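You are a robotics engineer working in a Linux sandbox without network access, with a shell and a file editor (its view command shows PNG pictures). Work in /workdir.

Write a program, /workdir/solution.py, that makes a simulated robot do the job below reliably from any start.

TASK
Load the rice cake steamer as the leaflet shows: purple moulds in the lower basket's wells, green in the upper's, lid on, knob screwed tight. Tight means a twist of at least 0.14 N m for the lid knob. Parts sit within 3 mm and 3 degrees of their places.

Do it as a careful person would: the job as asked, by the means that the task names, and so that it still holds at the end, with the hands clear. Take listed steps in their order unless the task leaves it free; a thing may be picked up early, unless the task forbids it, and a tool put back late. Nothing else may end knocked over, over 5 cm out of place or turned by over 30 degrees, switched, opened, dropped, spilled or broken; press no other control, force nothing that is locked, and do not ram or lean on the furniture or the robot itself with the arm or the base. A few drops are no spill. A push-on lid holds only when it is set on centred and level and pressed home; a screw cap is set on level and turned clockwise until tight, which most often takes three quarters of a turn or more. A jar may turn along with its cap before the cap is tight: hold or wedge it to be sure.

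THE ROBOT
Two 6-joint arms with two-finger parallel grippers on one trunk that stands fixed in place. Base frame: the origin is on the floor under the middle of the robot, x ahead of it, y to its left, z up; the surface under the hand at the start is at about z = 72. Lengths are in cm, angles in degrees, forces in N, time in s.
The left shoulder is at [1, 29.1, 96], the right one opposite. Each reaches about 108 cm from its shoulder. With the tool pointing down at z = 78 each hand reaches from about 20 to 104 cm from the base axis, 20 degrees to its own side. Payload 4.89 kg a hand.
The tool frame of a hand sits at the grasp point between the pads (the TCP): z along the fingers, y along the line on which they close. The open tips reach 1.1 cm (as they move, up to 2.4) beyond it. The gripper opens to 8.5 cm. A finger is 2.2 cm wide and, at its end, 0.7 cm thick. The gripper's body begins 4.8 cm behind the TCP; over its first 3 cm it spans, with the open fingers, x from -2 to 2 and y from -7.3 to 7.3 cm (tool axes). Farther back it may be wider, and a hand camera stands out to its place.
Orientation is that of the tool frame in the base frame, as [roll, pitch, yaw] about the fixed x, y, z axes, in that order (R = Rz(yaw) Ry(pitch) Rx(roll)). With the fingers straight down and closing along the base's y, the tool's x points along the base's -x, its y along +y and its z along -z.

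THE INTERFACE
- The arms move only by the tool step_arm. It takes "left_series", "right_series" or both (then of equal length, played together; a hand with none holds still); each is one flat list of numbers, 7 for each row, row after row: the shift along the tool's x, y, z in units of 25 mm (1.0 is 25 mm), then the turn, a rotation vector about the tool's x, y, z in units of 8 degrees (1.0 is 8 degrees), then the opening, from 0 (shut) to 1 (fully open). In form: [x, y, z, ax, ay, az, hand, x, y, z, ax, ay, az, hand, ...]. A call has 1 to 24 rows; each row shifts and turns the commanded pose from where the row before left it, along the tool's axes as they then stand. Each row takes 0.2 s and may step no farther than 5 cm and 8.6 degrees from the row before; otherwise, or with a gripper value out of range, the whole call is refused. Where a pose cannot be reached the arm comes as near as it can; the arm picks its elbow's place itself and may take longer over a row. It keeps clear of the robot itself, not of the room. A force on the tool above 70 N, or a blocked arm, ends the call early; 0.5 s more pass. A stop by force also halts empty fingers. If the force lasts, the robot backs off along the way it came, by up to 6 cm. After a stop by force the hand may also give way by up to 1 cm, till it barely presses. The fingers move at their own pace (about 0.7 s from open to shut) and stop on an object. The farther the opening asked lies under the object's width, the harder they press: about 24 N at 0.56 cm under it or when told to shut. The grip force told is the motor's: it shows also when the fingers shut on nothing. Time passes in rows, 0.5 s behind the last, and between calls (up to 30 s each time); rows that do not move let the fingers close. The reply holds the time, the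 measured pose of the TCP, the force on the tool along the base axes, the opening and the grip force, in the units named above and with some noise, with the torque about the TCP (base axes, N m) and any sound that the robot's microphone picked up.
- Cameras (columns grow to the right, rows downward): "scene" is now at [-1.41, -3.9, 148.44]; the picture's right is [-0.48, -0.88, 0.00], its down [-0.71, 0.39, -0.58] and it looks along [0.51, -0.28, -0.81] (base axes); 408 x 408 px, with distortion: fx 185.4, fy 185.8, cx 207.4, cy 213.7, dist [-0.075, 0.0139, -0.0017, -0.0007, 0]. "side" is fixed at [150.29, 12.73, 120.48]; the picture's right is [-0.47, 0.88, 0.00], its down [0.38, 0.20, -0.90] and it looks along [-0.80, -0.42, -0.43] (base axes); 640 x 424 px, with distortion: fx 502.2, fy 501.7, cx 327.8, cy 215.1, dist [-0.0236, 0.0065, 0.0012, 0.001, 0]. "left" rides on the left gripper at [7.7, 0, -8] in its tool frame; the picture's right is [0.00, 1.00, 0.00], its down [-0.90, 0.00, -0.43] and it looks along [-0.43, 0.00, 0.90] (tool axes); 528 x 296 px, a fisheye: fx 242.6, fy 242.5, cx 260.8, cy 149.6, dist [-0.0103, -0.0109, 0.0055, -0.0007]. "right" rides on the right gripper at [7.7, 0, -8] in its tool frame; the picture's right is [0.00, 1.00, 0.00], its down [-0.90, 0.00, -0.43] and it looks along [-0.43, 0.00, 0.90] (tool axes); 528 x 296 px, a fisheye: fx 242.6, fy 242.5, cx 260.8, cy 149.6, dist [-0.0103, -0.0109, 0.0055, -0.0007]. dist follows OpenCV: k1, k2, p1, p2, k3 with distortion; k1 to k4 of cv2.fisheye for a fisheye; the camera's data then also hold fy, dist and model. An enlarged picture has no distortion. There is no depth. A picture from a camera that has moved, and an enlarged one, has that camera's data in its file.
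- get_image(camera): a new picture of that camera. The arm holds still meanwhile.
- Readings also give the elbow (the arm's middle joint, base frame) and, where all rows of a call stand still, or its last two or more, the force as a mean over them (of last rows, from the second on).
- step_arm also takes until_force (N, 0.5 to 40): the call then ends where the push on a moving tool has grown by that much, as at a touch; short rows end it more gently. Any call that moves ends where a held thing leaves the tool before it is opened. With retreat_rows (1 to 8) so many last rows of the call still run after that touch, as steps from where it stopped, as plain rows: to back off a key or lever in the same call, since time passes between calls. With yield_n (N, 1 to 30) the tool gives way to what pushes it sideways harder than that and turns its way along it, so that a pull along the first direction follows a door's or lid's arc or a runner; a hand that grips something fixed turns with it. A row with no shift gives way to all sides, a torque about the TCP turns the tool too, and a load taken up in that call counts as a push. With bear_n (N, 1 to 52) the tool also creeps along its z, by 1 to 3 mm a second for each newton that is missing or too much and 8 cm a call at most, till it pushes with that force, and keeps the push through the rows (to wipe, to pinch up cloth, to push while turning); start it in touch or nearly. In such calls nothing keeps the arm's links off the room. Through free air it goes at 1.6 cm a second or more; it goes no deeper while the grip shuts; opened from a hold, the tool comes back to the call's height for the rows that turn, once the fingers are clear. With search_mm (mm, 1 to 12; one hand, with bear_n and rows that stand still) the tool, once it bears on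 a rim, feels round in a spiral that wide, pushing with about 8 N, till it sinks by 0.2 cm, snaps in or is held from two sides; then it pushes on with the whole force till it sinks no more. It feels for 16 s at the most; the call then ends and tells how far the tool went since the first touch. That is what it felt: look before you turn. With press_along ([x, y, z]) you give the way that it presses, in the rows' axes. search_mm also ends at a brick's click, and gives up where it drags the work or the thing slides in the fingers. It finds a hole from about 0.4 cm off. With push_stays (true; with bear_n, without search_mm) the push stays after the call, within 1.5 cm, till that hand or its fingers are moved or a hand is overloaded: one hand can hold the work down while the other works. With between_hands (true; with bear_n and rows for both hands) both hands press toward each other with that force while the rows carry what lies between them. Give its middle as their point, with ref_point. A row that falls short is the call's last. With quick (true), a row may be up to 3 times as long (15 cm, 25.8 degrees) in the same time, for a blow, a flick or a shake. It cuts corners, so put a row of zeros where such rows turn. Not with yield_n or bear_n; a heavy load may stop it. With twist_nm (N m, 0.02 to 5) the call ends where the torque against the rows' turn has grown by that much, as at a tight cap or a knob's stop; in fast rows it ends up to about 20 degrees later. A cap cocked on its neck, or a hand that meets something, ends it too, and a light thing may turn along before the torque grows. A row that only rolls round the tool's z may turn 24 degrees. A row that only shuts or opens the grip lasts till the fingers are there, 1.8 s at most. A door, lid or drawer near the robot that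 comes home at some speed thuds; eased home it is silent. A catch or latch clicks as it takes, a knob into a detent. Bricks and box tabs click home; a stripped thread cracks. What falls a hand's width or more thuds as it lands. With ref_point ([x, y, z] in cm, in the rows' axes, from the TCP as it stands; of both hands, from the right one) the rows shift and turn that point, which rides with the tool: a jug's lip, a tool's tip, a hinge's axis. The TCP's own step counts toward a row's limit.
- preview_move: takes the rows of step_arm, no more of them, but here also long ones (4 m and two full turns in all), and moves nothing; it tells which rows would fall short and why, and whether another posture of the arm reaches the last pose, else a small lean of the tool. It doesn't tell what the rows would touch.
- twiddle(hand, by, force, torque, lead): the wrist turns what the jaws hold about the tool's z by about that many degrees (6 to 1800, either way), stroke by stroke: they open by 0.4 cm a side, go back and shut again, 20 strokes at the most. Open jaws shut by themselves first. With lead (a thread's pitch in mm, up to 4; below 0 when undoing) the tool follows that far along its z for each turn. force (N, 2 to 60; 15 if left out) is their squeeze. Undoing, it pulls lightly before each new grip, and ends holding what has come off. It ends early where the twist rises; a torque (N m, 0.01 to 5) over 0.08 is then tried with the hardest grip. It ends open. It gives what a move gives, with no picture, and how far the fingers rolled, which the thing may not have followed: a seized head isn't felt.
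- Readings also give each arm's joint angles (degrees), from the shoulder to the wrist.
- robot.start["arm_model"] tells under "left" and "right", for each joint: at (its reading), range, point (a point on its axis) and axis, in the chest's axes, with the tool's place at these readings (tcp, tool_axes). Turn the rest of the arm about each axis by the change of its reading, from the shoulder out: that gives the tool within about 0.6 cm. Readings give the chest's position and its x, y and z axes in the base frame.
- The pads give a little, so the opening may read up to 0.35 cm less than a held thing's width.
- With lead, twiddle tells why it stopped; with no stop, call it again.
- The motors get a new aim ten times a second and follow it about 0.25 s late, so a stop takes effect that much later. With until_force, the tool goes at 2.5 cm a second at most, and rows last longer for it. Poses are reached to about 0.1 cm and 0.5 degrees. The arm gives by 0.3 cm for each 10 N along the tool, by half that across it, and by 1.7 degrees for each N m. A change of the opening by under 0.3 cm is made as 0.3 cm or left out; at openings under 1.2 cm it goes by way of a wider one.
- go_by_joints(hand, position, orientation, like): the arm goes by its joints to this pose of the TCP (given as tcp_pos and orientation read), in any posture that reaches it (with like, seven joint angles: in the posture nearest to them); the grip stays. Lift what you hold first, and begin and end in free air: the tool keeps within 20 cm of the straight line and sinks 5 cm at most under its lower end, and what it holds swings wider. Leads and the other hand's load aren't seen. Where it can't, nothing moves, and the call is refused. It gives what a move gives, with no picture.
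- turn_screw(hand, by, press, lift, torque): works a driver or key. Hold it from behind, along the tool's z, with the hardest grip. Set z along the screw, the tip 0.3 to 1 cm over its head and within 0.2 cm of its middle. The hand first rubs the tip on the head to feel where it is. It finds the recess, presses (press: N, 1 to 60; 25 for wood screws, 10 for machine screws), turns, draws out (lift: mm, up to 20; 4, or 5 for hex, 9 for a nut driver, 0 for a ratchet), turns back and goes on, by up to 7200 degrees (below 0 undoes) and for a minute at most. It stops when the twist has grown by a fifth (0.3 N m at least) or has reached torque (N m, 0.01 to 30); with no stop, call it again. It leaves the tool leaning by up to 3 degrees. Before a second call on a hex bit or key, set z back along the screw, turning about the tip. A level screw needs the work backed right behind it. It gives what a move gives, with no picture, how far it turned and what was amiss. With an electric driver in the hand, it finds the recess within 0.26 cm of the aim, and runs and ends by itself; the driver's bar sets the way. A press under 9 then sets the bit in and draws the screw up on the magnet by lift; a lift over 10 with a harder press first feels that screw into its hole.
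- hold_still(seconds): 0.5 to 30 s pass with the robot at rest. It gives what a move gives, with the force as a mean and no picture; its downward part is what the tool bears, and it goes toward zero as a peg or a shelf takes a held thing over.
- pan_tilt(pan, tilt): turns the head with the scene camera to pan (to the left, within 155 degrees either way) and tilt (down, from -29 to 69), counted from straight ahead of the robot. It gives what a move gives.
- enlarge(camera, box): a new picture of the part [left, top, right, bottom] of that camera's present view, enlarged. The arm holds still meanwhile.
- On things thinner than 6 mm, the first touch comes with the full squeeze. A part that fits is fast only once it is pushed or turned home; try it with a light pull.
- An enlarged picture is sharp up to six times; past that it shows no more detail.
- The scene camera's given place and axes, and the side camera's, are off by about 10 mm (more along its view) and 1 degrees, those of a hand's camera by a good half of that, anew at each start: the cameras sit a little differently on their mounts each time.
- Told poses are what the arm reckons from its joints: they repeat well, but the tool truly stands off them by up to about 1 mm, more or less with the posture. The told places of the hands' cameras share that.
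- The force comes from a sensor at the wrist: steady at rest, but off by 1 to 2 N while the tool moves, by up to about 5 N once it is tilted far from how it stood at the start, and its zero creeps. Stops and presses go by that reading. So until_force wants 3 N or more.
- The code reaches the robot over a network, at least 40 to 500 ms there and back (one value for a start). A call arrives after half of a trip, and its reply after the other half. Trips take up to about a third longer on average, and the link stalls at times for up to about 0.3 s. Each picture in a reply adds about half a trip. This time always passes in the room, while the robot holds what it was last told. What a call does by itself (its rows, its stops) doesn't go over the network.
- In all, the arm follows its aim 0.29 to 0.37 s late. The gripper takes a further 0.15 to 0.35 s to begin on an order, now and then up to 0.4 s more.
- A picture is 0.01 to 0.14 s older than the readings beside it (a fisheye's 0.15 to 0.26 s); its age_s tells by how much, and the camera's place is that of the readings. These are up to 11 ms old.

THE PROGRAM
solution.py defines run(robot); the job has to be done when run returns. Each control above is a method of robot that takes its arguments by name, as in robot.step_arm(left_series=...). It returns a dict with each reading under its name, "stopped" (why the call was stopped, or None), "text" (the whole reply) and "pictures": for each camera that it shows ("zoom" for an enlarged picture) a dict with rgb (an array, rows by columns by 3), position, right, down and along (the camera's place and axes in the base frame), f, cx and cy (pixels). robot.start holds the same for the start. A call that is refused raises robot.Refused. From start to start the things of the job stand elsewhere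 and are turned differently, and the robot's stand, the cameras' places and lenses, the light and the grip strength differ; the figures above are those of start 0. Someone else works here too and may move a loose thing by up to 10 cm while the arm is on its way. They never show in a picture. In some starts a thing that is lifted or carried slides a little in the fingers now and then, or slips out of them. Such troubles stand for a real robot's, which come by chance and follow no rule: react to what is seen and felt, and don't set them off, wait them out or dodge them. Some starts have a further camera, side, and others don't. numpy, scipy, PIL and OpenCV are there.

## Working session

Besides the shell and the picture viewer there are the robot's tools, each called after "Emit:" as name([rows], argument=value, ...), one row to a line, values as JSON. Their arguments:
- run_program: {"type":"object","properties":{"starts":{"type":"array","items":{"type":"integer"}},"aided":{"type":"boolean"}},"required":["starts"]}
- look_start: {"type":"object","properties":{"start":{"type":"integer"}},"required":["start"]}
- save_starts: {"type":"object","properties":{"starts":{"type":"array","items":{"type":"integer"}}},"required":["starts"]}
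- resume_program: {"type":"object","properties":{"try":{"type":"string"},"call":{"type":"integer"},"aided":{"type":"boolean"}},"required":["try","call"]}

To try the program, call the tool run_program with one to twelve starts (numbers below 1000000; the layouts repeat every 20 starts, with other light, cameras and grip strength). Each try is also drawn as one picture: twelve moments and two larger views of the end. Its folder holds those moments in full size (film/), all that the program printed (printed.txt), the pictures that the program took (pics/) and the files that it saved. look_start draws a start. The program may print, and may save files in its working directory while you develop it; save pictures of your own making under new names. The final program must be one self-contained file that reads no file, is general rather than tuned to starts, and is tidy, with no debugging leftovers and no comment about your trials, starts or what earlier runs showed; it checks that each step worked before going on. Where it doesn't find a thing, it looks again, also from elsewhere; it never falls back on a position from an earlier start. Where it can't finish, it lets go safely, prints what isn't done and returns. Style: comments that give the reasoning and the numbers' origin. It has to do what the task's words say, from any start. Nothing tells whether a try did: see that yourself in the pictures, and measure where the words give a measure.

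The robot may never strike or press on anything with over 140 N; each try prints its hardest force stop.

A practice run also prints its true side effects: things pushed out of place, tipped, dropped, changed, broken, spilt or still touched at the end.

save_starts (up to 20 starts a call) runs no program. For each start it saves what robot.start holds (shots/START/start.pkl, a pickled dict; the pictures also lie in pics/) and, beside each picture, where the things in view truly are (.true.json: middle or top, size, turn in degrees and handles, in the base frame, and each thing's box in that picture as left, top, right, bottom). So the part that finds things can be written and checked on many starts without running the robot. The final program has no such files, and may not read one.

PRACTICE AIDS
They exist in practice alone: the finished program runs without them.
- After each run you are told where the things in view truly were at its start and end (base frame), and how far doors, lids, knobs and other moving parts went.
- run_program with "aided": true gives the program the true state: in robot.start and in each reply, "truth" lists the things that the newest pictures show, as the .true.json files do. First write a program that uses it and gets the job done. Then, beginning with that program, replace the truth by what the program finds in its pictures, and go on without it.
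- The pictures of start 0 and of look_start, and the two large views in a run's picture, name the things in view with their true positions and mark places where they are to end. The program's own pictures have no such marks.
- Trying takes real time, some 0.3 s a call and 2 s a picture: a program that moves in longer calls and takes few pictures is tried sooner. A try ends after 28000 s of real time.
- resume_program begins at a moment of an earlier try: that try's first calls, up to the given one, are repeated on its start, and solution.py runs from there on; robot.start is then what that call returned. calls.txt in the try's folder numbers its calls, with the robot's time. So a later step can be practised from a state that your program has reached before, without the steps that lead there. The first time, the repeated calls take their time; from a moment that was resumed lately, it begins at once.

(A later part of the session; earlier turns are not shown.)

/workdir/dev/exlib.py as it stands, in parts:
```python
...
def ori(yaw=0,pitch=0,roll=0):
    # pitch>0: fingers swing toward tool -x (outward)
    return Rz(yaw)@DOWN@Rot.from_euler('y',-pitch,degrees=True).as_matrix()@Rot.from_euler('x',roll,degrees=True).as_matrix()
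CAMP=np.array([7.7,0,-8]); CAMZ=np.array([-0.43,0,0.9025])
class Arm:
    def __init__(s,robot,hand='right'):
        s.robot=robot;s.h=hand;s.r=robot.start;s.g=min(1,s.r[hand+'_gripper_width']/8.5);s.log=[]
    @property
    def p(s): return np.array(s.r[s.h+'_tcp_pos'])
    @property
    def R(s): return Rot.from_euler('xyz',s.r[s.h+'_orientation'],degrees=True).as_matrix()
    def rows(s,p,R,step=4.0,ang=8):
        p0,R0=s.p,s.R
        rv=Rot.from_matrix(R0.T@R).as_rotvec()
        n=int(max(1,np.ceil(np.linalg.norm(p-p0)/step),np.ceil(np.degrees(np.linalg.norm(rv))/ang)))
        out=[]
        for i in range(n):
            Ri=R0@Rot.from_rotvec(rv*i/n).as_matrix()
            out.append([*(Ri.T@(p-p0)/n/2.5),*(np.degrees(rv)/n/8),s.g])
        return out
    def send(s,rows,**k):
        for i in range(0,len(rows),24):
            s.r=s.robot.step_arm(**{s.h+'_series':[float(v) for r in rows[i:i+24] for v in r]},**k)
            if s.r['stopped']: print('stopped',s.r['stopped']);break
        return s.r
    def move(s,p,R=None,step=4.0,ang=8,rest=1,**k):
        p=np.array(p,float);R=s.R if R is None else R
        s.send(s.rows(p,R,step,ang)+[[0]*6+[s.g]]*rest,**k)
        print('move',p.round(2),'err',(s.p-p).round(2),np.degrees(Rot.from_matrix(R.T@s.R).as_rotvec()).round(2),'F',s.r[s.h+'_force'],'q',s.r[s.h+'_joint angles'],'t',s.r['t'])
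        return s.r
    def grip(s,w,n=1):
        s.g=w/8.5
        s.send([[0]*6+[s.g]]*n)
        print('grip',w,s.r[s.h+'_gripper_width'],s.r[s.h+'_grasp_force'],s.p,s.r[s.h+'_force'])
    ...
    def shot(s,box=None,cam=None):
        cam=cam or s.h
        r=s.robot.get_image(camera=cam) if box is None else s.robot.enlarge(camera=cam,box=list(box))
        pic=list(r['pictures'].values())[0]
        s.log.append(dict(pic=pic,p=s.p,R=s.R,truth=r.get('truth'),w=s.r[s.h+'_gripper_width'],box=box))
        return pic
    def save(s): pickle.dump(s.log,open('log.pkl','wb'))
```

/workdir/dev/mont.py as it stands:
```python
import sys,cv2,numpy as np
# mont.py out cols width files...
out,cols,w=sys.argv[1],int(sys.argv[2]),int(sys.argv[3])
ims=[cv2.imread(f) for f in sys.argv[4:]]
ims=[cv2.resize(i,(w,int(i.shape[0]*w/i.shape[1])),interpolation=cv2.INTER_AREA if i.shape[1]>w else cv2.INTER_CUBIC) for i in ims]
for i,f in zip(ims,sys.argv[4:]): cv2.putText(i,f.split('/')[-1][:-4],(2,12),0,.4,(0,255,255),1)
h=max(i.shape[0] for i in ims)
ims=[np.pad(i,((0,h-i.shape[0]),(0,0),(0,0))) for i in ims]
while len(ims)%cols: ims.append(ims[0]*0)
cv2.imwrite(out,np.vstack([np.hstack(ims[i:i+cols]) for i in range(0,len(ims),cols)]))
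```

View /workdir/m.png

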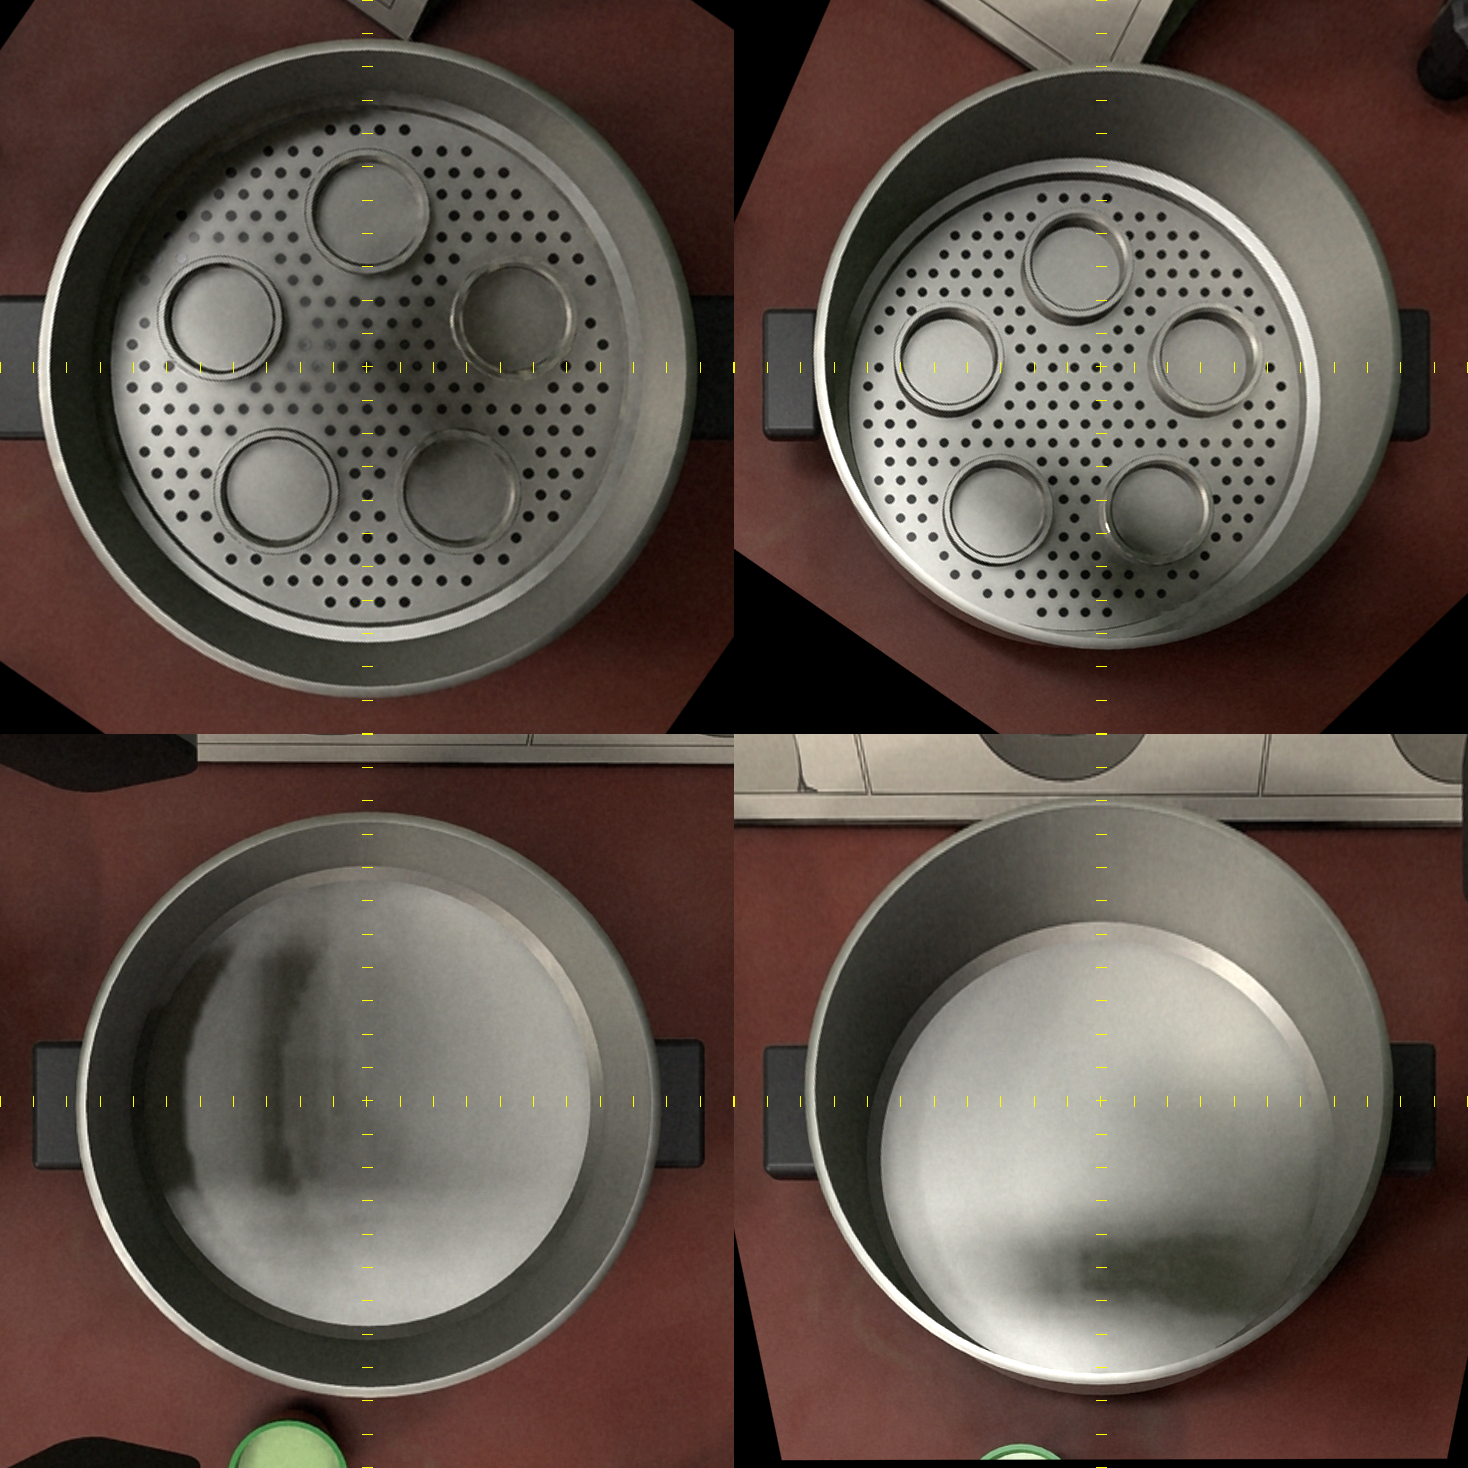

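View /workdir/m2.png

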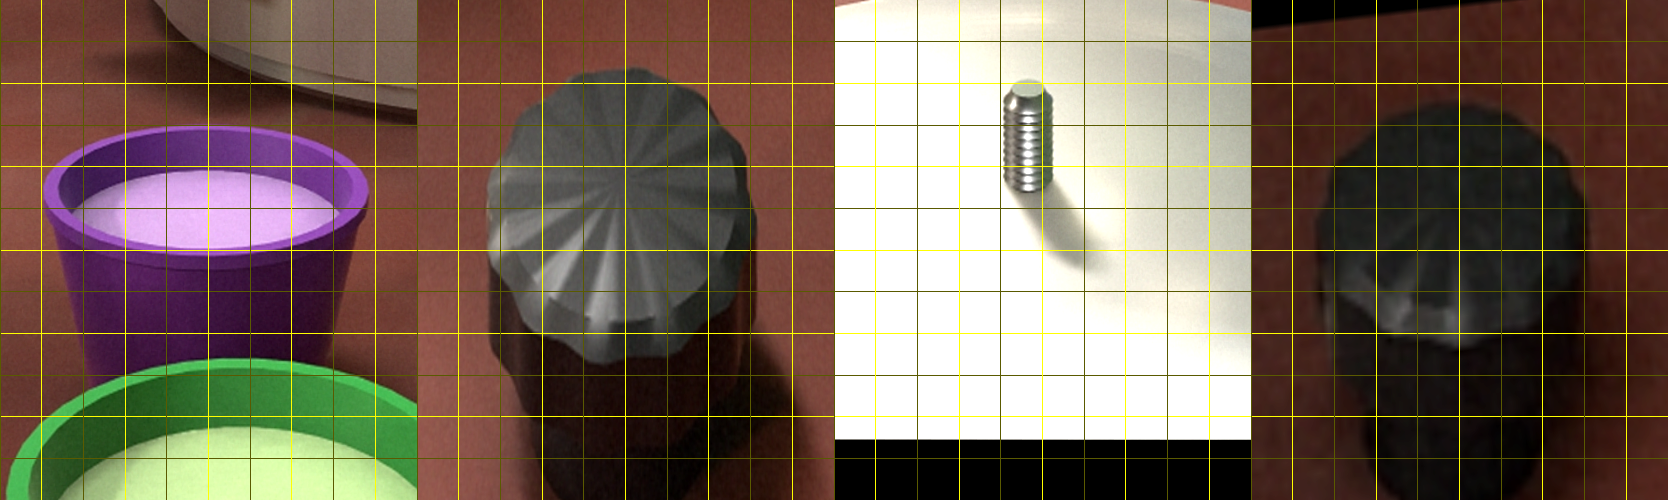

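```bash
cd /workdir/dev && cat >> exlib.py <<'E'
def tr(r,name,near=None):
    T=[t for t in r['truth'] if name in t['name']]
    if near is not None: T.sort(key=lambda t:np.linalg.norm(np.array(t['centre'][:2])-np.array(near[:2])))
    return T
def show(a,name,near):
    r=a.robot.get_image(camera='side')
    t=tr(r,name,near)[0];print('   TRUE',t['name'],t['centre'],t['yaw'],t['tilt'],t['foot_top_z']);return t
def U(a): return np.array([np.cos(np.radians(a)),np.sin(np.radians(a)),0])
def F(a): print('   F',a.r['right_force'],a.r['right_torque'],a.r['right_gripper_width'],a.r['right_grasp_force'],a.p,a.r['stopped'],[l for l in a.r['text'].split('\n') if not l.startswith(('left','right_','chest','head','t:','right joints'))])
E
cat > e3.py <<'E'
def run(robot):
    L=Arm(robot,'left'); L.move(L.p+[-5,25,8])
    a=Arm(robot); B=[113,0,409,296]
    a.move([60,-28,100],ori(0))
    a.grip(2.6)
    c=np.array([96,-35.2,0]); g=c+8.37*U(180)
    a.move(g+[0,0,86],ori(-90))
    for i in range(3): a.move(g+[0,0,86],ori(-90))
    a.move(g+[0,0,76.3],ori(-90),step=2,until_force=8);F(a)
    a.shot(B)
    a.grip(0);F(a);show(a,'basket',c)
    a.move(g+[0,0,80],ori(-90),step=1,rest=3);F(a);show(a,'basket',c)
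    a.shot();a.shot([0,0,528,296]);a.shot([100,70,440,330],'side')
    a.move(g+[0,0,84],ori(-90),step=2)
    c=np.array([72,-32.7,0]); g=c+8.37*U(214)
    a.move(g+[0,0,84],ori(-56),step=2,rest=3);F(a);show(a,'basket',c)
    a.move(g+[0,0,82.4],ori(-56),step=1,rest=3);F(a);show(a,'basket',c)
    a.shot();a.shot([250,150,380,270],'side')
    a.move(g+[0,0,80.4],ori(-56),step=.15,until_force=4);F(a);show(a,'basket',c)
    a.grip(2.6);F(a);show(a,'basket',c)
    a.move(g+[0,0,92],ori(-56),step=2);show(a,'basket',c)
    a.grip(8.5)
    a.move(c+[0,0,95],ori(-30));a.shot(B)
    # mould
    for k,(m,w) in enumerate((([61.3,-17.7,0],3.45),([70.8,-12,0],3.2),([54.3,-18.4,0],0))):
        m=np.array(m)
        a.g=5/8.5
        a.move(m+[0,0,90],ori(0)); a.move(m+[0,0,80],ori(0))
        a.move(m+[0,0,75.95],ori(0),step=1,until_force=6);F(a)
        a.grip(w);F(a);show(a,'purple',m)
        a.move(m+[0,0,88],ori(0),step=2,rest=2);F(a);show(a,'purple',m)
        a.shot([181,150,341,296])
        wl=c+4.6*U(270+72*k)
        a.move(wl+[0,0,88],ori(0),step=3);a.move(wl+[0,0,82.6],ori(0),step=2,rest=2);F(a);show(a,'purple',wl)
        a.shot([181,150,341,296])
        a.move(wl+[0.2*k,0,80.6],ori(0),step=.15,until_force=3) if k==0 else (a.move(wl+[0.2*k,0,82.6],ori(0)),a.move(wl+[0.2*k,0,80.6],ori(0),step=.15,until_force=3));F(a);show(a,'purple',wl)
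        a.grip(4.6);F(a)
        a.move(a.p+[0,0,8],ori(0),step=2);show(a,'purple',wl)
    a.grip(8.5)
    a.move(c+[0,0,95],ori(0));a.shot(B)
    a.save()
E
cat exlib.py e3.py > ../solution.py
```

```text
(no output)
```

Emit:
run_program(starts=[0], aided=true)

```text
start 0: the program ran to its end; ended at 109 s after 88 calls; force stops 0; side effects: none; picture: runs/005_start0/film.png
truly, at the start (base frame, cm): steamer pot middle [72.0, -32.7, 74.7], turned -180.0 degrees; steamer basket middle [96.0, -35.2, 74.4], turned 146.0 degrees; purple cake mould middle [84.6, -13.7, 73.4], turned 46.0 degrees; purple cake mould middle [92.3, -18.3, 73.4], turned 155.0 degrees; purple cake mould middle [61.3, -17.7, 73.4], turned -158.0 degrees; purple cake mould middle [70.8, -12.0, 73.4], turned -73.0 degrees; purple cake mould middle [54.3, -18.4, 73.4], turned -86.0 degrees; steamer basket middle [47.6, -35.7, 74.4], turned -145.0 degrees; green cake mould middle [53.9, -12.3, 73.4], turned -174.0 degrees; green cake mould middle [74.6, -20.5, 73.4], turned 90.0 degrees; green cake mould middle [29.7, -17.2, 73.4], turned 1.0 degrees; green cake mould middle [35.8, -14.7, 73.4], turned 57.0 degrees; green cake mould middle [45.4, -12.4, 73.4], turned -64.0 degrees; steamer lid middle [107.1, -18.5, 73.9], turned 176.0 degrees; lid knob middle [43.6, -53.0, 73.4], turned 131.0 degrees; steamer leaflet middle [73.2, -54.2, 85.3], turned 180.0 degrees
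truly, at the end (base frame, cm): steamer pot middle [72.0, -32.7, 74.7], turned 180.0 degrees; steamer basket middle [72.1, -32.7, 79.1], turned 179.0 degrees; purple cake mould middle [84.6, -13.7, 73.4], turned 46.0 degrees; purple cake mould middle [92.3, -18.3, 73.4], turned 155.0 degrees; purple cake mould middle [72.1, -37.3, 78.5], turned -157.0 degrees; purple cake mould middle [76.4, -34.2, 78.5], turned -74.0 degrees; purple cake mould middle [75.0, -29.1, 78.5], turned -82.0 degrees; steamer basket middle [47.6, -35.7, 74.4], turned -145.0 degrees; green cake mould middle [53.9, -12.3, 73.4], turned -174.0 degrees; green cake mould middle [74.6, -20.5, 73.4], turned 90.0 degrees; green cake mould middle [29.7, -17.2, 73.4], turned 1.0 degrees; green cake mould middle [35.8, -14.7, 73.4], turned 57.0 degrees; green cake mould middle [45.4, -12.4, 73.4], turned -64.0 degrees; steamer lid middle [107.1, -18.5, 73.9], turned 176.0 degrees; lid knob middle [43.6, -53.0, 73.4], turned 131.0 degrees; steamer leaflet middle [73.2, -54.2, 85.3], turned 180.0 degrees
, 0.0, 117.8, 147.0, 90.0, 11.9] t 89.9
   F [0.5, 0.0, -0.1] [0.01, 0.06, 0.01] 4.96 0.1 [ 54.31 -18.46  75.93] None []
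grip 0 3.8 23.7 [ 54.32 -18.46  75.95] [0.5, 0.0, 0.4]
   F [0.5, 0.0, 0.4] [0.03, 0.07, 0.01] 3.8 23.7 [ 54.32 -18.46  75.95] None []
   TRUE purple cake mould [54.3, -18.5, 73.4] -86.0 0 [72.0, 74.8]
move [ 54.3 -18.4  88. ] err [-0.03  0.11 -0.03] [ 0.3 -0.  -0.1] F [-0.1, -0.2, -0.7] q [11.9, 15.9, 0.0, 113.1, 129.0, 90.3, 11.8] t 94.8
   F [-0.1, -0.2, -0.7] [0.05, -0.02, 0.0] 3.8 23.5 [ 54.27 -18.29  87.97] None []
   TRUE purple cake mould [54.3, -18.4, 85.4] -86.0 0 [84.0, 86.8]
move [ 74.7  -28.98  88.  ] err [-0.01 -0.05 -0.01] [-0.1  0.  -0.1] F [0.4, 0.2, -0.5] q [-0.4, 34.6, 0.0, 83.9, 118.6, 89.9, -0.5] t 97.6
move [ 74.7  -28.98  82.6 ] err [ 0.02 -0.04  0.05] [-0.2 -0.1 -0.1] F [0.8, 0.3, -0.4] q [-0.4, 38.5, 0.0, 86.4, 125.0, 89.8, -0.5] t 99.2
   F [0.8, 0.3, -0.4] [-0.02, 0.11, 0.01] 3.8 24.1 [ 74.72 -29.02  82.65] None []
   TRUE purple cake mould [74.7, -29.1, 80.1] -86.0 0 [78.7, 81.5]
move [ 75.1  -28.98  82.6 ] err [-0.07  0.09 -0.06] [0.3 0.2 0.4] F [0.0, 0.0, -0.2] q [-0.1, 39.1, 0.0, 85.5, 124.4, 90.3, 0.2] t 100.6
stopped stopped in row 9 (right hand): the force on the tool changed by as much as was asked; the commanded pose now lies on the row's line, as far along as the tool got
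move [ 75.1  -28.98  80.6 ] err [0.01 0.02 1.02] [-0.2 -0.1 -0.1] F [0.3, -0.3, -0.5] q [-0.4, 39.7, 0.0, 86.0, 125.8, 89.8, -0.5] t 102.9
   F [0.3, -0.3, -0.5] [0.05, 0.04, 0.01] 3.8 23.3 [ 75.11 -28.96  81.62] stopped in row 9 (right hand): the force on the tool changed by as much as was asked; the commanded pose now lies on the row's line, as far along as the tool got ["stopped in row 9 (right hand): the force on the tool changed by as much as was asked; the commanded pose now lies on the row's line, as far along as the tool got"]
   TRUE purple cake mould [75.1, -29.1, 79.1] -86.0 0 [77.7, 80.5]
grip 4.6 4.64 0.0 [ 75.1  -28.97  81.62] [0.2, -0.8, -0.4]
   F [0.2, -0.8, -0.4] [0.0, 0.05, 0.01] 4.64 0.0 [ 75.1  -28.97  81.62] None []
move [ 75.1  -28.97  89.62] err [0.06 0.01 0.02] [ 0.3 -0.  -0.1] F [0.4, -0.1, -0.6] q [-0.2, 34.3, 0.0, 81.9, 116.2, 90.3, -0.3] t 106.1
   TRUE purple cake mould [75.0, -29.1, 78.5] -82.0 0 [77.1, 79.9]
grip 8.5 8.53 0.0 [ 75.15 -28.96  89.63] [0.2, -0.1, -0.3]
move [ 72.  -32.7  95. ] err [-0.05  0.06  0.  ] [-0.2 -0.2  0.4] F [0.4, 0.4, -0.4] q [-3.6, 26.4, 0.0, 85.9, 112.5, 89.8, -3.2] t 108.7
```

```bash
cd /workdir; sed -e 's/ q \[.*\] t/ t/' runs/005_start0/printed.txt | cut -c1-260; P=runs/005_start0/pics; python3 dev/mont.py m.png 5 380 $(ls $P/*zoom.png) $(ls $P/*right.png | tail -2)
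```

```text
move [ 56.16  31.15 107.55] err [ 0.01 -0.04  0.05] [0. 0. 0.] F [0.1, -0.5, -0.1] t 2.2
move [ 60. -28. 100.] err [0.01 0.04 0.  ] [ 0.  -0.  -0.1] F [0.1, -0.5, -0.7] t 4.3
grip 2.6 2.65 0.0 [ 60.   -27.99 100.01] [-0.3, -0.3, -0.5]
move [ 87.63 -35.2   86.  ] err [-0.09 -0.06 -0.07] [0.3 0.1 0.1] F [0.1, 0.1, -1.0] t 9.4
move [ 87.63 -35.2   86.  ] err [ 0.07 -0.04  0.06] [-0.2 -0.2 -0. ] F [0.6, 0.0, -0.5] t 10.5
move [ 87.63 -35.2   86.  ] err [-0.03  0.03 -0.01] [-0.2 -0.2 -0. ] F [0.5, -0.1, -0.4] t 11.6
move [ 87.63 -35.2   86.  ] err [ 0.04 -0.04 -0.01] [0.  0.5 0. ] F [0.4, -0.3, -0.1] t 12.7
move [ 87.63 -35.2   76.3 ] err [-0.02  0.03  0.04] [ 0.3  0.1 -0. ] F [0.3, 0.0, 0.3] t 17.4
   F [0.3, 0.0, 0.3] [0.01, 0.03, 0.02] 2.65 0.0 [ 87.61 -35.17  76.34] None []
grip 0 0.4 20.6 [ 87.61 -35.16  76.36] [0.8, 0.7, 0.3]
   F [0.8, 0.7, 0.3] [-0.06, 0.09, 0.04] 0.4 20.6 [ 87.61 -35.16  76.36] None []
   TRUE steamer basket [95.9, -35.3, 74.4] 145.0 0 [72.0, 76.8]
move [ 87.63 -35.2   80.  ] err [ 0.   -0.06 -0.1 ] [ 0.4 -0.2  0. ] F [0.3, -0.1, -2.2] t 21.3
   F [0.3, -0.1, -2.2] [0.02, 0.18, 0.0] 0.4 20.8 [ 87.63 -35.26  79.9 ] None []
   TRUE steamer basket [95.9, -35.4, 77.8] 145.0 1 [75.2, 80.4]
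move [ 87.63 -35.2   84.  ] err [-0.01  0.03  0.1 ] [0.  0.1 0. ] F [0.8, -0.3, -2.2] t 23.4
move [ 65.06 -37.38  84.  ] err [ 0.02 -0.03 -0.16] [-0.1 -0.2  0.2] F [0.7, -0.5, -2.1] t 27.0
   F [0.7, -0.5, -2.1] [0.01, 0.21, 0.01] 0.4 20.9 [ 65.08 -37.41  83.84] None []
   TRUE steamer basket [72.0, -32.9, 81.8] 179.0 1 [79.3, 84.3]
move [ 65.06 -37.38  82.4 ] err [-0.02 -0.04  0.01] [-0.3  0.1 -0.3] F [0.8, -0.4, -2.3] t 28.9
   F [0.8, -0.4, -2.3] [-0.02, 0.25, 0.01] 0.4 21.2 [ 65.04 -37.42  82.41] None []
   TRUE steamer basket [71.9, -32.9, 80.4] 179.0 0 [77.9, 82.9]
stopped stopped in row 12 (right hand): the force on the tool changed by as much as was asked; the commanded pose now lies on the row's line, as far along as the tool got
move [ 65.06 -37.38  80.4 ] err [-0.01  0.05  0.67] [-0.1 -0.   0.2] F [0.7, 0.1, -1.1] t 32.5
   F [0.7, 0.1, -1.1] [-0.01, 0.02, 0.04] 0.4 20.4 [ 65.05 -37.33  81.07] stopped in row 12 (right hand): the force on the tool changed by as much as was asked; the commanded pose now lies on the row's line, as far along as the tool got ["stopped in row 12 (ri
   TRUE steamer basket [72.0, -32.8, 79.1] 179.0 0 [76.7, 81.5]
grip 2.6 2.6 0.0 [ 65.05 -37.33  81.07] [0.4, 0.0, 0.3]
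   F [0.4, 0.0, 0.3] [0.02, 0.03, 0.02] 2.6 0.0 [ 65.05 -37.33  81.07] None []
   TRUE steamer basket [72.0, -32.8, 79.1] 179.0 0 [76.7, 81.5]
move [ 65.06 -37.38  92.  ] err [ 0.04  0.02 -0.04] [ 0.3 -0.  -0.2] F [0.1, 0.0, -0.2] t 36.4
   TRUE steamer basket [72.0, -32.8, 79.1] 179.0 0 [76.7, 81.5]
grip 8.5 8.48 0.1 [ 65.1  -37.37  91.94] [0.1, -0.2, -0.3]
move [ 72.  -32.7  95. ] err [-0.03 -0.06  0.03] [ 0.1  0.2 -0. ] F [-0.5, -0.5, 0.4] t 40.2
move [ 61.3 -17.7  90. ] err [ 0.08  0.08 -0.01] [-0.1 -0.2  0.3] F [0.1, -0.4, -0.1] t 42.2
move [ 61.3 -17.7  80. ] err [ 0.01 -0.06 -0.02] [-0.1  0.1 -0.2] F [0.1, -0.1, -0.1] t 43.7
move [ 61.3  -17.7   75.95] err [0.05 0.01 0.  ] [-0.1  0.1 -0.2] F [0.5, 0.1, 0.6] t 46.1
   F [0.5, 0.1, 0.6] [-0.02, 0.06, 0.01] 5.0 0.1 [ 61.35 -17.69  75.95] None []
grip 3.45 3.8 10.9 [ 61.36 -17.68  75.97] [0.5, 0.3, 0.8]
   F [0.5, 0.3, 0.8] [-0.04, 0.08, 0.02] 3.8 10.9 [ 61.36 -17.68  75.97] None []
   TRUE purple cake mould [61.3, -17.8, 73.4] -158.0 0 [72.0, 74.8]
move [ 61.3 -17.7  88. ] err [-0.06  0.   -0.03] [ 0.3  0.1 -0.2] F [0.5, 0.0, -0.7] t 50.2
   F [0.5, 0.0, -0.7] [0.0, 0.07, 0.0] 3.8 10.3 [ 61.24 -17.7   87.97] None []
   TRUE purple cake mould [61.2, -17.8, 85.4] -157.0 0 [84.0, 86.8]
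move [ 72.  -37.3  88. ] err [0.02 0.03 0.03] [-0.1 -0.3 -0.2] F [-0.1, 0.3, -0.6] t 53.0
move [ 72.  -37.3  82.6] err [-0.01  0.04  0.  ] [-0.1 -0.1  0.3] F [0.5, 0.0, -0.7] t 54.7
   F [0.5, 0.0, -0.7] [-0.01, 0.06, 0.01] 3.8 10.5 [ 71.99 -37.26  82.6 ] None []
   TRUE purple cake mould [71.9, -37.3, 80.0] -158.0 0 [78.6, 81.4]
stopped stopped in row 13 (right hand): the force on the tool changed by as much as was asked; the commanded pose now lies on the row's line, as far along as the tool got
move [ 72.  -37.3  80.6] err [-0.02  0.04  0.47] [ 0.3  0.2 -0.2] F [0.1, -0.2, 0.8] t 58.3
   F [0.1, -0.2, 0.8] [0.01, -0.03, 0.02] 3.8 10.9 [ 71.98 -37.26  81.07] stopped in row 13 (right hand): the force on the tool changed by as much as was asked; the commanded pose now lies on the row's line, as far along as the tool got ["stopped in row 13 (ri
   TRUE purple cake mould [71.9, -37.4, 78.5] -157.0 0 [77.1, 79.9]
grip 4.6 4.6 0.1 [ 71.98 -37.24  81.06] [-0.1, 1.2, -0.1]
   F [-0.1, 1.2, -0.1] [0.01, -0.02, 0.03] 4.6 0.1 [ 71.98 -37.24  81.06] None []
move [ 71.98 -37.24  89.06] err [-0.02 -0.05  0.07] [-0.1 -0.1  0.3] F [0.4, 0.4, -0.6] t 61.4
   TRUE purple cake mould [71.9, -37.4, 78.5] -157.0 0 [77.1, 79.9]
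move [ 70.8 -12.   90. ] err [-0.02 -0.03 -0.02] [-0.  -0.   0.1] F [0.5, -0.2, -0.6] t 63.8
move [ 70.8 -12.   80. ] err [-0.02  0.01  0.01] [ 0.  -0.  -0.1] F [0.6, 0.0, 0.1] t 65.3
move [ 70.8  -12.    75.95] err [-0.04  0.04  0.01] [ 0.  -0.  -0.1] F [0.4, -0.1, 0.7] t 67.8
   F [0.4, -0.1, 0.7] [0.01, 0.05, 0.02] 5.0 0.0 [ 70.76 -11.96  75.96] None []
grip 3.2 3.8 20.3 [ 70.77 -11.96  75.98] [0.4, -0.1, 0.1]
   F [0.4, -0.1, 0.1] [0.04, 0.06, 0.02] 3.8 20.3 [ 70.77 -11.96  75.98] None []
   TRUE purple cake mould [70.8, -12.1, 73.4] -73.0 0 [72.0, 74.8]
move [ 70.8 -12.   88. ] err [ 0.   -0.06  0.01] [ 0.  -0.  -0.1] F [0.4, 0.2, -1.1] t 72.1
   F [0.4, 0.2, -1.1] [-0.02, 0.06, -0.02] 3.8 20.8 [ 70.8  -12.06  88.01] None []
   TRUE purple cake mould [70.8, -12.2, 85.4] -73.0 0 [84.0, 86.8]
move [ 76.37 -34.12  88.  ] err [-0.07 -0.01 -0.09] [ 0.  -0.  -0.1] F [0.3, 0.3, -0.7] t 74.9
move [ 76.37 -34.12  82.6 ] err [ 0.02 -0.03 -0.02] [-0.   0.1  0.4] F [0.9, 0.4, -0.5] t 76.5
   F [0.9, 0.4, -0.5] [-0.05, 0.12, 0.0] 3.8 20.6 [ 76.39 -34.15  82.58] None []
   TRUE purple cake mould [76.3, -34.3, 80.0] -74.0 0 [78.6, 81.4]
move [ 76.57 -34.12  82.6 ] err [-0.02  0.01  0.01] [ 0.   0.1 -0.1] F [0.1, 0.4, -0.2] t 77.9
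stopped stopped in row 9 (right hand): the force on the tool changed by as much as was asked; the commanded pose now lies on the row's line, as far along as the tool got
move [ 76.57 -34.12  80.6 ] err [ 0.01 -0.01  0.99] [ 0.   0.1 -0.1] F [0.7, 0.1, 0.0] t 80.4
   F [0.7, 0.1, 0.0] [0.0, 0.1, 0.02] 3.8 20.9 [ 76.58 -34.13  81.59] stopped in row 9 (right hand): the force on the tool changed by as much as was asked; the commanded pose now lies on the row's line, as far along as the tool got ["stopped in row 9 (right ha
   TRUE purple cake mould [76.5, -34.2, 79.0] -73.0 0 [77.6, 80.4]
grip 4.6 4.68 0.1 [ 76.59 -34.14  81.6 ] [0.7, 0.0, 0.1]
   F [0.7, 0.0, 0.1] [0.0, 0.09, 0.01] 4.68 0.1 [ 76.59 -34.14  81.6 ] None []
move [ 76.59 -34.14  89.6 ] err [-0.05  0.01 -0.01] [ 0.   0.1 -0.1] F [0.6, -0.1, -0.6] t 83.5
   TRUE purple cake mould [76.3, -34.3, 78.5] -74.0 0 [77.1, 79.9]
move [ 54.3 -18.4  90. ] err [ 0.02  0.03 -0.08] [-0.4 -0.2 -0.1] F [0.9, -0.1, -0.3] t 85.9
move [ 54.3 -18.4  80. ] err [ 0.02 -0.07  0.03] [ 0.  -0.  -0.2] F [0.4, 0.8, -0.1] t 87.4
move [ 54.3  -18.4   75.95] err [ 0.01 -0.06 -0.02] [-0.   0.1  0.4] F [0.5, 0.0, -0.1] t 89.9
   F [0.5, 0.0, -0.1] [0.01, 0.06, 0.01] 4.96 0.1 [ 54.31 -18.46  75.93] None []
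grip 0 3.8 23.7 [ 54.32 -18.46  75.95] [0.5, 0.0, 0.4]
   F [0.5, 0.0, 0.4] [0.03, 0.07, 0.01] 3.8 23.7 [ 54.32 -18.46  75.95] None []
   TRUE purple cake mould [54.3, -18.5, 73.4] -86.0 0 [72.0, 74.8]
move [ 54.3 -18.4  88. ] err [-0.03  0.11 -0.03] [ 0.3 -0.  -0.1] F [-0.1, -0.2, -0.7] t 94.8
   F [-0.1, -0.2, -0.7] [0.05, -0.02, 0.0] 3.8 23.5 [ 54.27 -18.29  87.97] None []
   TRUE purple cake mould [54.3, -18.4, 85.4] -86.0 0 [84.0, 86.8]
move [ 74.7  -28.98  88.  ] err [-0.01 -0.05 -0.01] [-0.1  0.  -0.1] F [0.4, 0.2, -0.5] t 97.6
move [ 74.7  -28.98  82.6 ] err [ 0.02 -0.04  0.05] [-0.2 -0.1 -0.1] F [0.8, 0.3, -0.4] t 99.2
   F [0.8, 0.3, -0.4] [-0.02, 0.11, 0.01] 3.8 24.1 [ 74.72 -29.02  82.65] None []
   TRUE purple cake mould [74.7, -29.1, 80.1] -86.0 0 [78.7, 81.5]
move [ 75.1  -28.98  82.6 ] err [-0.07  0.09 -0.06] [0.3 0.2 0.4] F [0.0, 0.0, -0.2] t 100.6
stopped stopped in row 9 (right hand): the force on the tool changed by as much as was asked; the commanded pose now lies on the row's line, as far along as the tool got
move [ 75.1  -28.98  80.6 ] err [0.01 0.02 1.02] [-0.2 -0.1 -0.1] F [0.3, -0.3, -0.5] t 102.9
   F [0.3, -0.3, -0.5] [0.05, 0.04, 0.01] 3.8 23.3 [ 75.11 -28.96  81.62] stopped in row 9 (right hand): the force on the tool changed by as much as was asked; the commanded pose now lies on the row's line, as far along as the tool got ["stopped in row 9 (righ
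   TRUE purple cake mould [75.1, -29.1, 79.1] -86.0 0 [77.7, 80.5]
grip 4.6 4.64 0.0 [ 75.1  -28.97  81.62] [0.2, -0.8, -0.4]
   F [0.2, -0.8, -0.4] [0.0, 0.05, 0.01] 4.64 0.0 [ 75.1  -28.97  81.62] None []
move [ 75.1  -28.97  89.62] err [0.06 0.01 0.02] [ 0.3 -0.  -0.1] F [0.4, -0.1, -0.6] t 106.1
   TRUE purple cake mould [75.0, -29.1, 78.5] -82.0 0 [77.1, 79.9]
grip 8.5 8.53 0.0 [ 75.15 -28.96  89.63] [0.2, -0.1, -0.3]
move [ 72.  -32.7  95. ] err [-0.05  0.06  0.  ] [-0.2 -0.2  0.4] F [0.4, 0.4, -0.4] t 108.7
```

View /workdir/m.png

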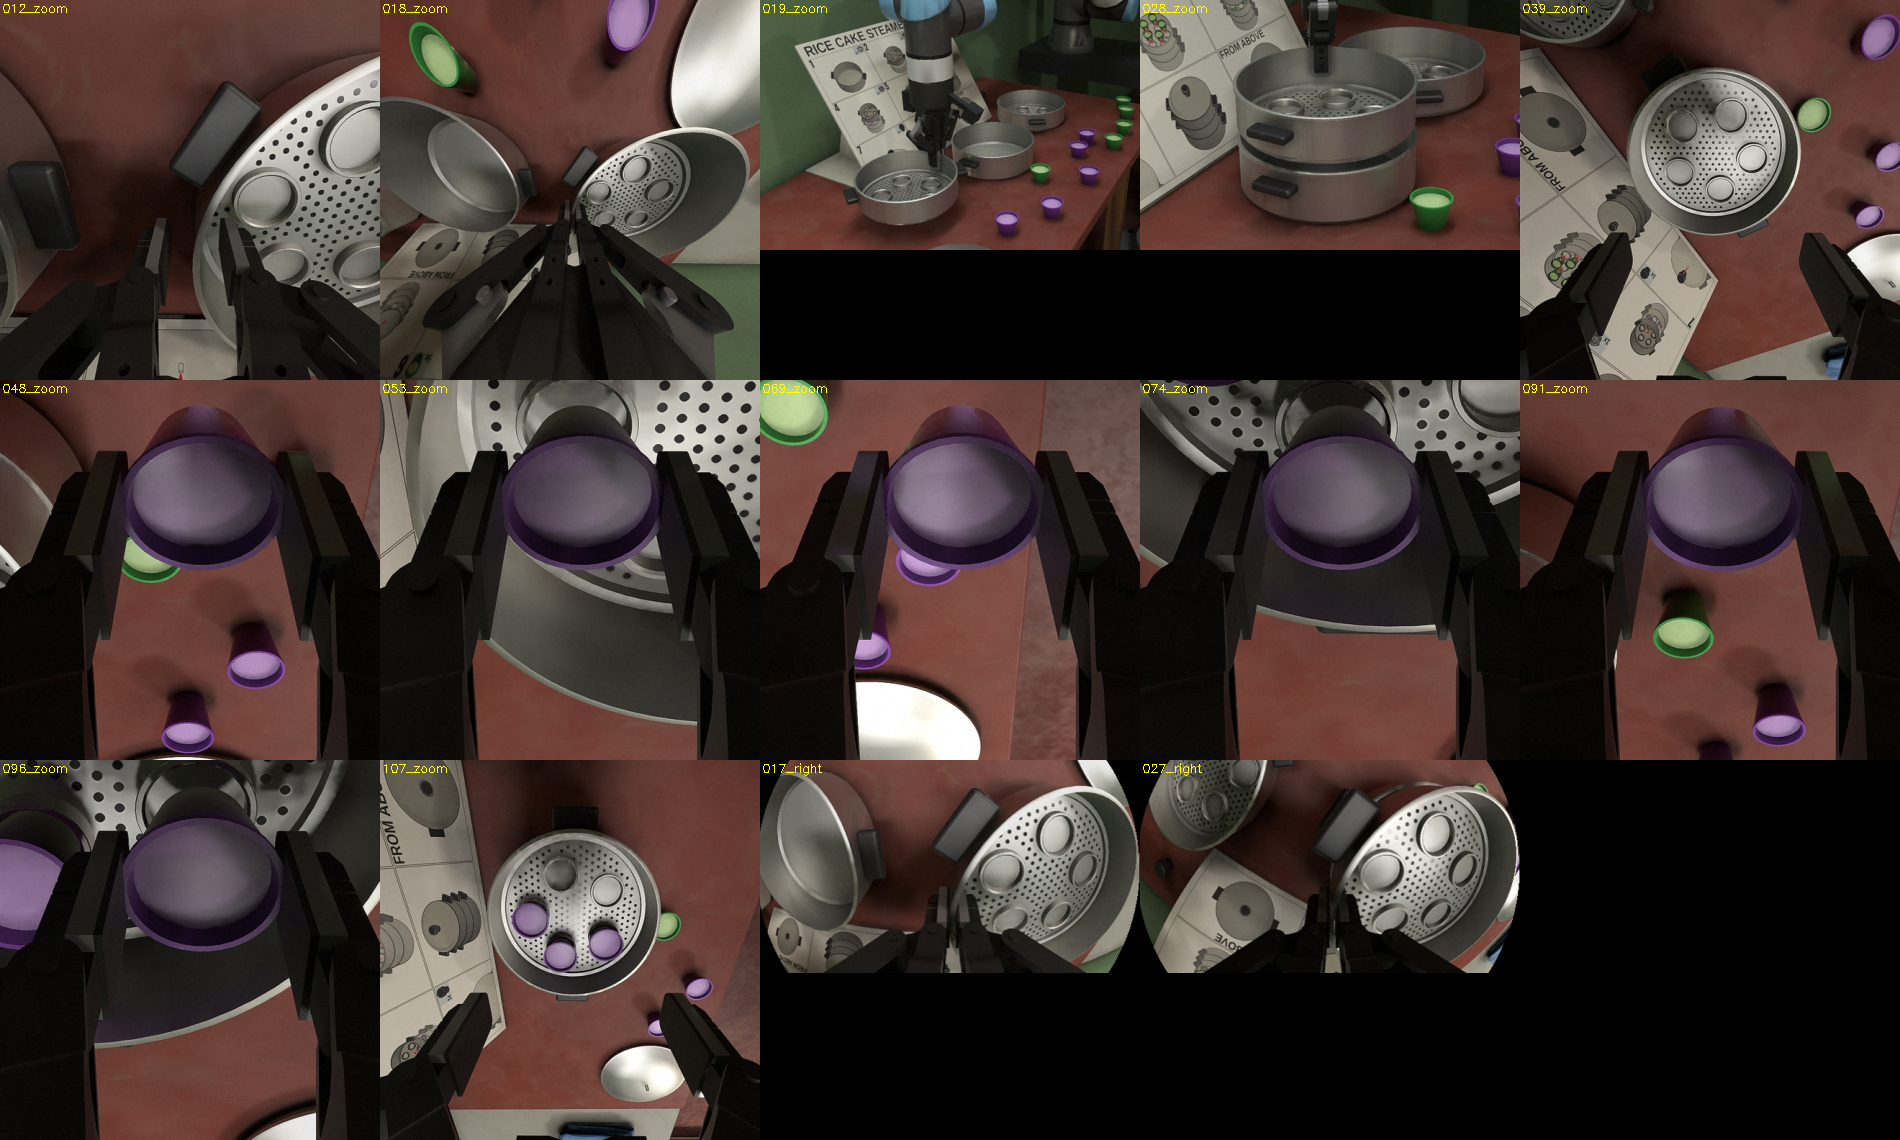

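```bash
cd /workdir/dev && python3 - <<'E'
s=open('exlib.py').read()
s=s.replace("s.log=[]\n","s.log=[];s.cp,s.cR=s.p,s.R\n")
s=s.replace("p0,R0=s.p,s.R","p0,R0=s.cp,s.cR;s.cp,s.cR=p,R")
s=s.replace("print('stopped',s.r['stopped']);break","print('stopped',s.r['stopped'][:70]);s.cp=s.p;break")
s=s.replace("R=s.R if R is None","R=s.cR if R is None")
s=s.replace("a.p,a.r['stopped'],","a.p,")
s=s.replace("""'q',s.r[s.h+'_joint angles'],'t',s.r['t'])""","""s.r[s.h+'_joint angles'] if V else '',s.r['t'])""")
s=s.replace("class Arm","V=False\nclass Arm")
open('exlib.py','w').write(s)
E
cat > e4.py <<'E'
def run(robot):
    global V
    a=Arm(robot); B=[113,0,409,296]
    a.g=2/8.5
    a.move([85,-22,98],ori(-80)); V=True
    th=44;az=19;R=ori(az-180,-th)
    K=U(az)*(2.4*np.sin(np.radians(th))-1.1*np.cos(np.radians(th)))-np.array([0,0,2.4*np.cos(np.radians(th))+1.1*np.sin(np.radians(th))])
    s=np.array([107.1,-18.5,74.85])
    a.move([95,-22,95],R)
    a.move(s-K+[0,0,10],R);a.shot(B)
    a.move(s-K+[0,0,2.5],R,step=2);a.shot(B);V=False
    a.move(s-K+[0,0,-.6],R,step=.2,until_force=3);F(a);show(a,'steamer lid',s)
    a.move(a.p+[0,0,.15],R);a.shot([221,190,301,270])
    a.grip(0);F(a);show(a,'steamer lid',s)
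    p=a.cp.copy()
    a.move(p+[0,0,3],R,step=1,rest=3);F(a);show(a,'steamer lid',s);a.shot();a.shot([180,270,380,420],'side')
    a.move(p+[-5,0,14],R,step=2,rest=3);F(a);show(a,'steamer lid',s)
    c=np.array([72.05,-32.75,0]);o=p-s*[1,1,0]
    V=True;a.move(c+o+[0,0,14],R,step=2,rest=3);V=False;F(a);show(a,'steamer lid',s)
    for dx in (.5,.3,0):
        a.move(c+o+[0,dx,10.3],R,step=1,rest=2)
        a.move(c+o+[0,dx,8],R,step=.15,until_force=4);F(a);show(a,'steamer lid',s);show(a,'basket',c)
        if dx: a.move(c+o+[0,dx,10.3],R,step=1,rest=2)
    a.shot()
    a.grip(2);a.move(a.cp+[0,0,8],R,step=2);show(a,'steamer lid',s)
    a.g=1
    a.move(c+[0,0,102],ori(-80));a.move(c+[0,0,100],ori(0));a.shot(B);a.shot([221,100,301,180])
    k=np.array([43.6,-53,0]);a.g=4.6/8.5
    a.move([45,-40,100],ori(0));a.move(k+[0,0,90],ori(0));a.move(k+[0,0,82],ori(0));a.shot([211,90,311,190])
    a.move(k+[0,0,75.65],ori(0),step=1,until_force=6);a.grip(0);F(a);show(a,'knob',k)
    a.move(k+[0,0,95],ori(0),step=2);a.shot([181,150,341,296]);a.move([45,-35,95],ori(0))
    t=show(a,'steamer lid',s);c=np.array(t['centre'])*[1,1,0]+[0.05,0.07,0];top=t['foot_top_z'][1]
    a.move(c+[0,0,95],ori(0));a.move(c+[0,0,top+3.65+.6],ori(0),step=2,rest=2);show(a,'knob',c);a.shot([181,130,341,276])
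    a.move(c+[0,0,top+3.65-1.5],ori(0),step=.15,until_force=4);F(a);show(a,'knob',c);a.shot([181,130,341,276]);a.shot([270,140,360,230],'side')
    for i in range(3):
        a.r=robot.twiddle(hand='right',by=720,force=15,lead=1.0);F(a);print(a.r['right_orientation'],a.r['t']);show(a,'knob',c);show(a,'steamer lid',c);show(a,'basket',c)
    a.shot([181,130,341,276]);a.shot([270,140,360,230],'side')
    a.save()
E
cat exlib.py e4.py > ../solution.py; tail -3 ../runs/005_start0/calls.txt
```

```text
86 107.5 s step_arm
87 108.7 s step_arm
88 108.8 s enlarge
```

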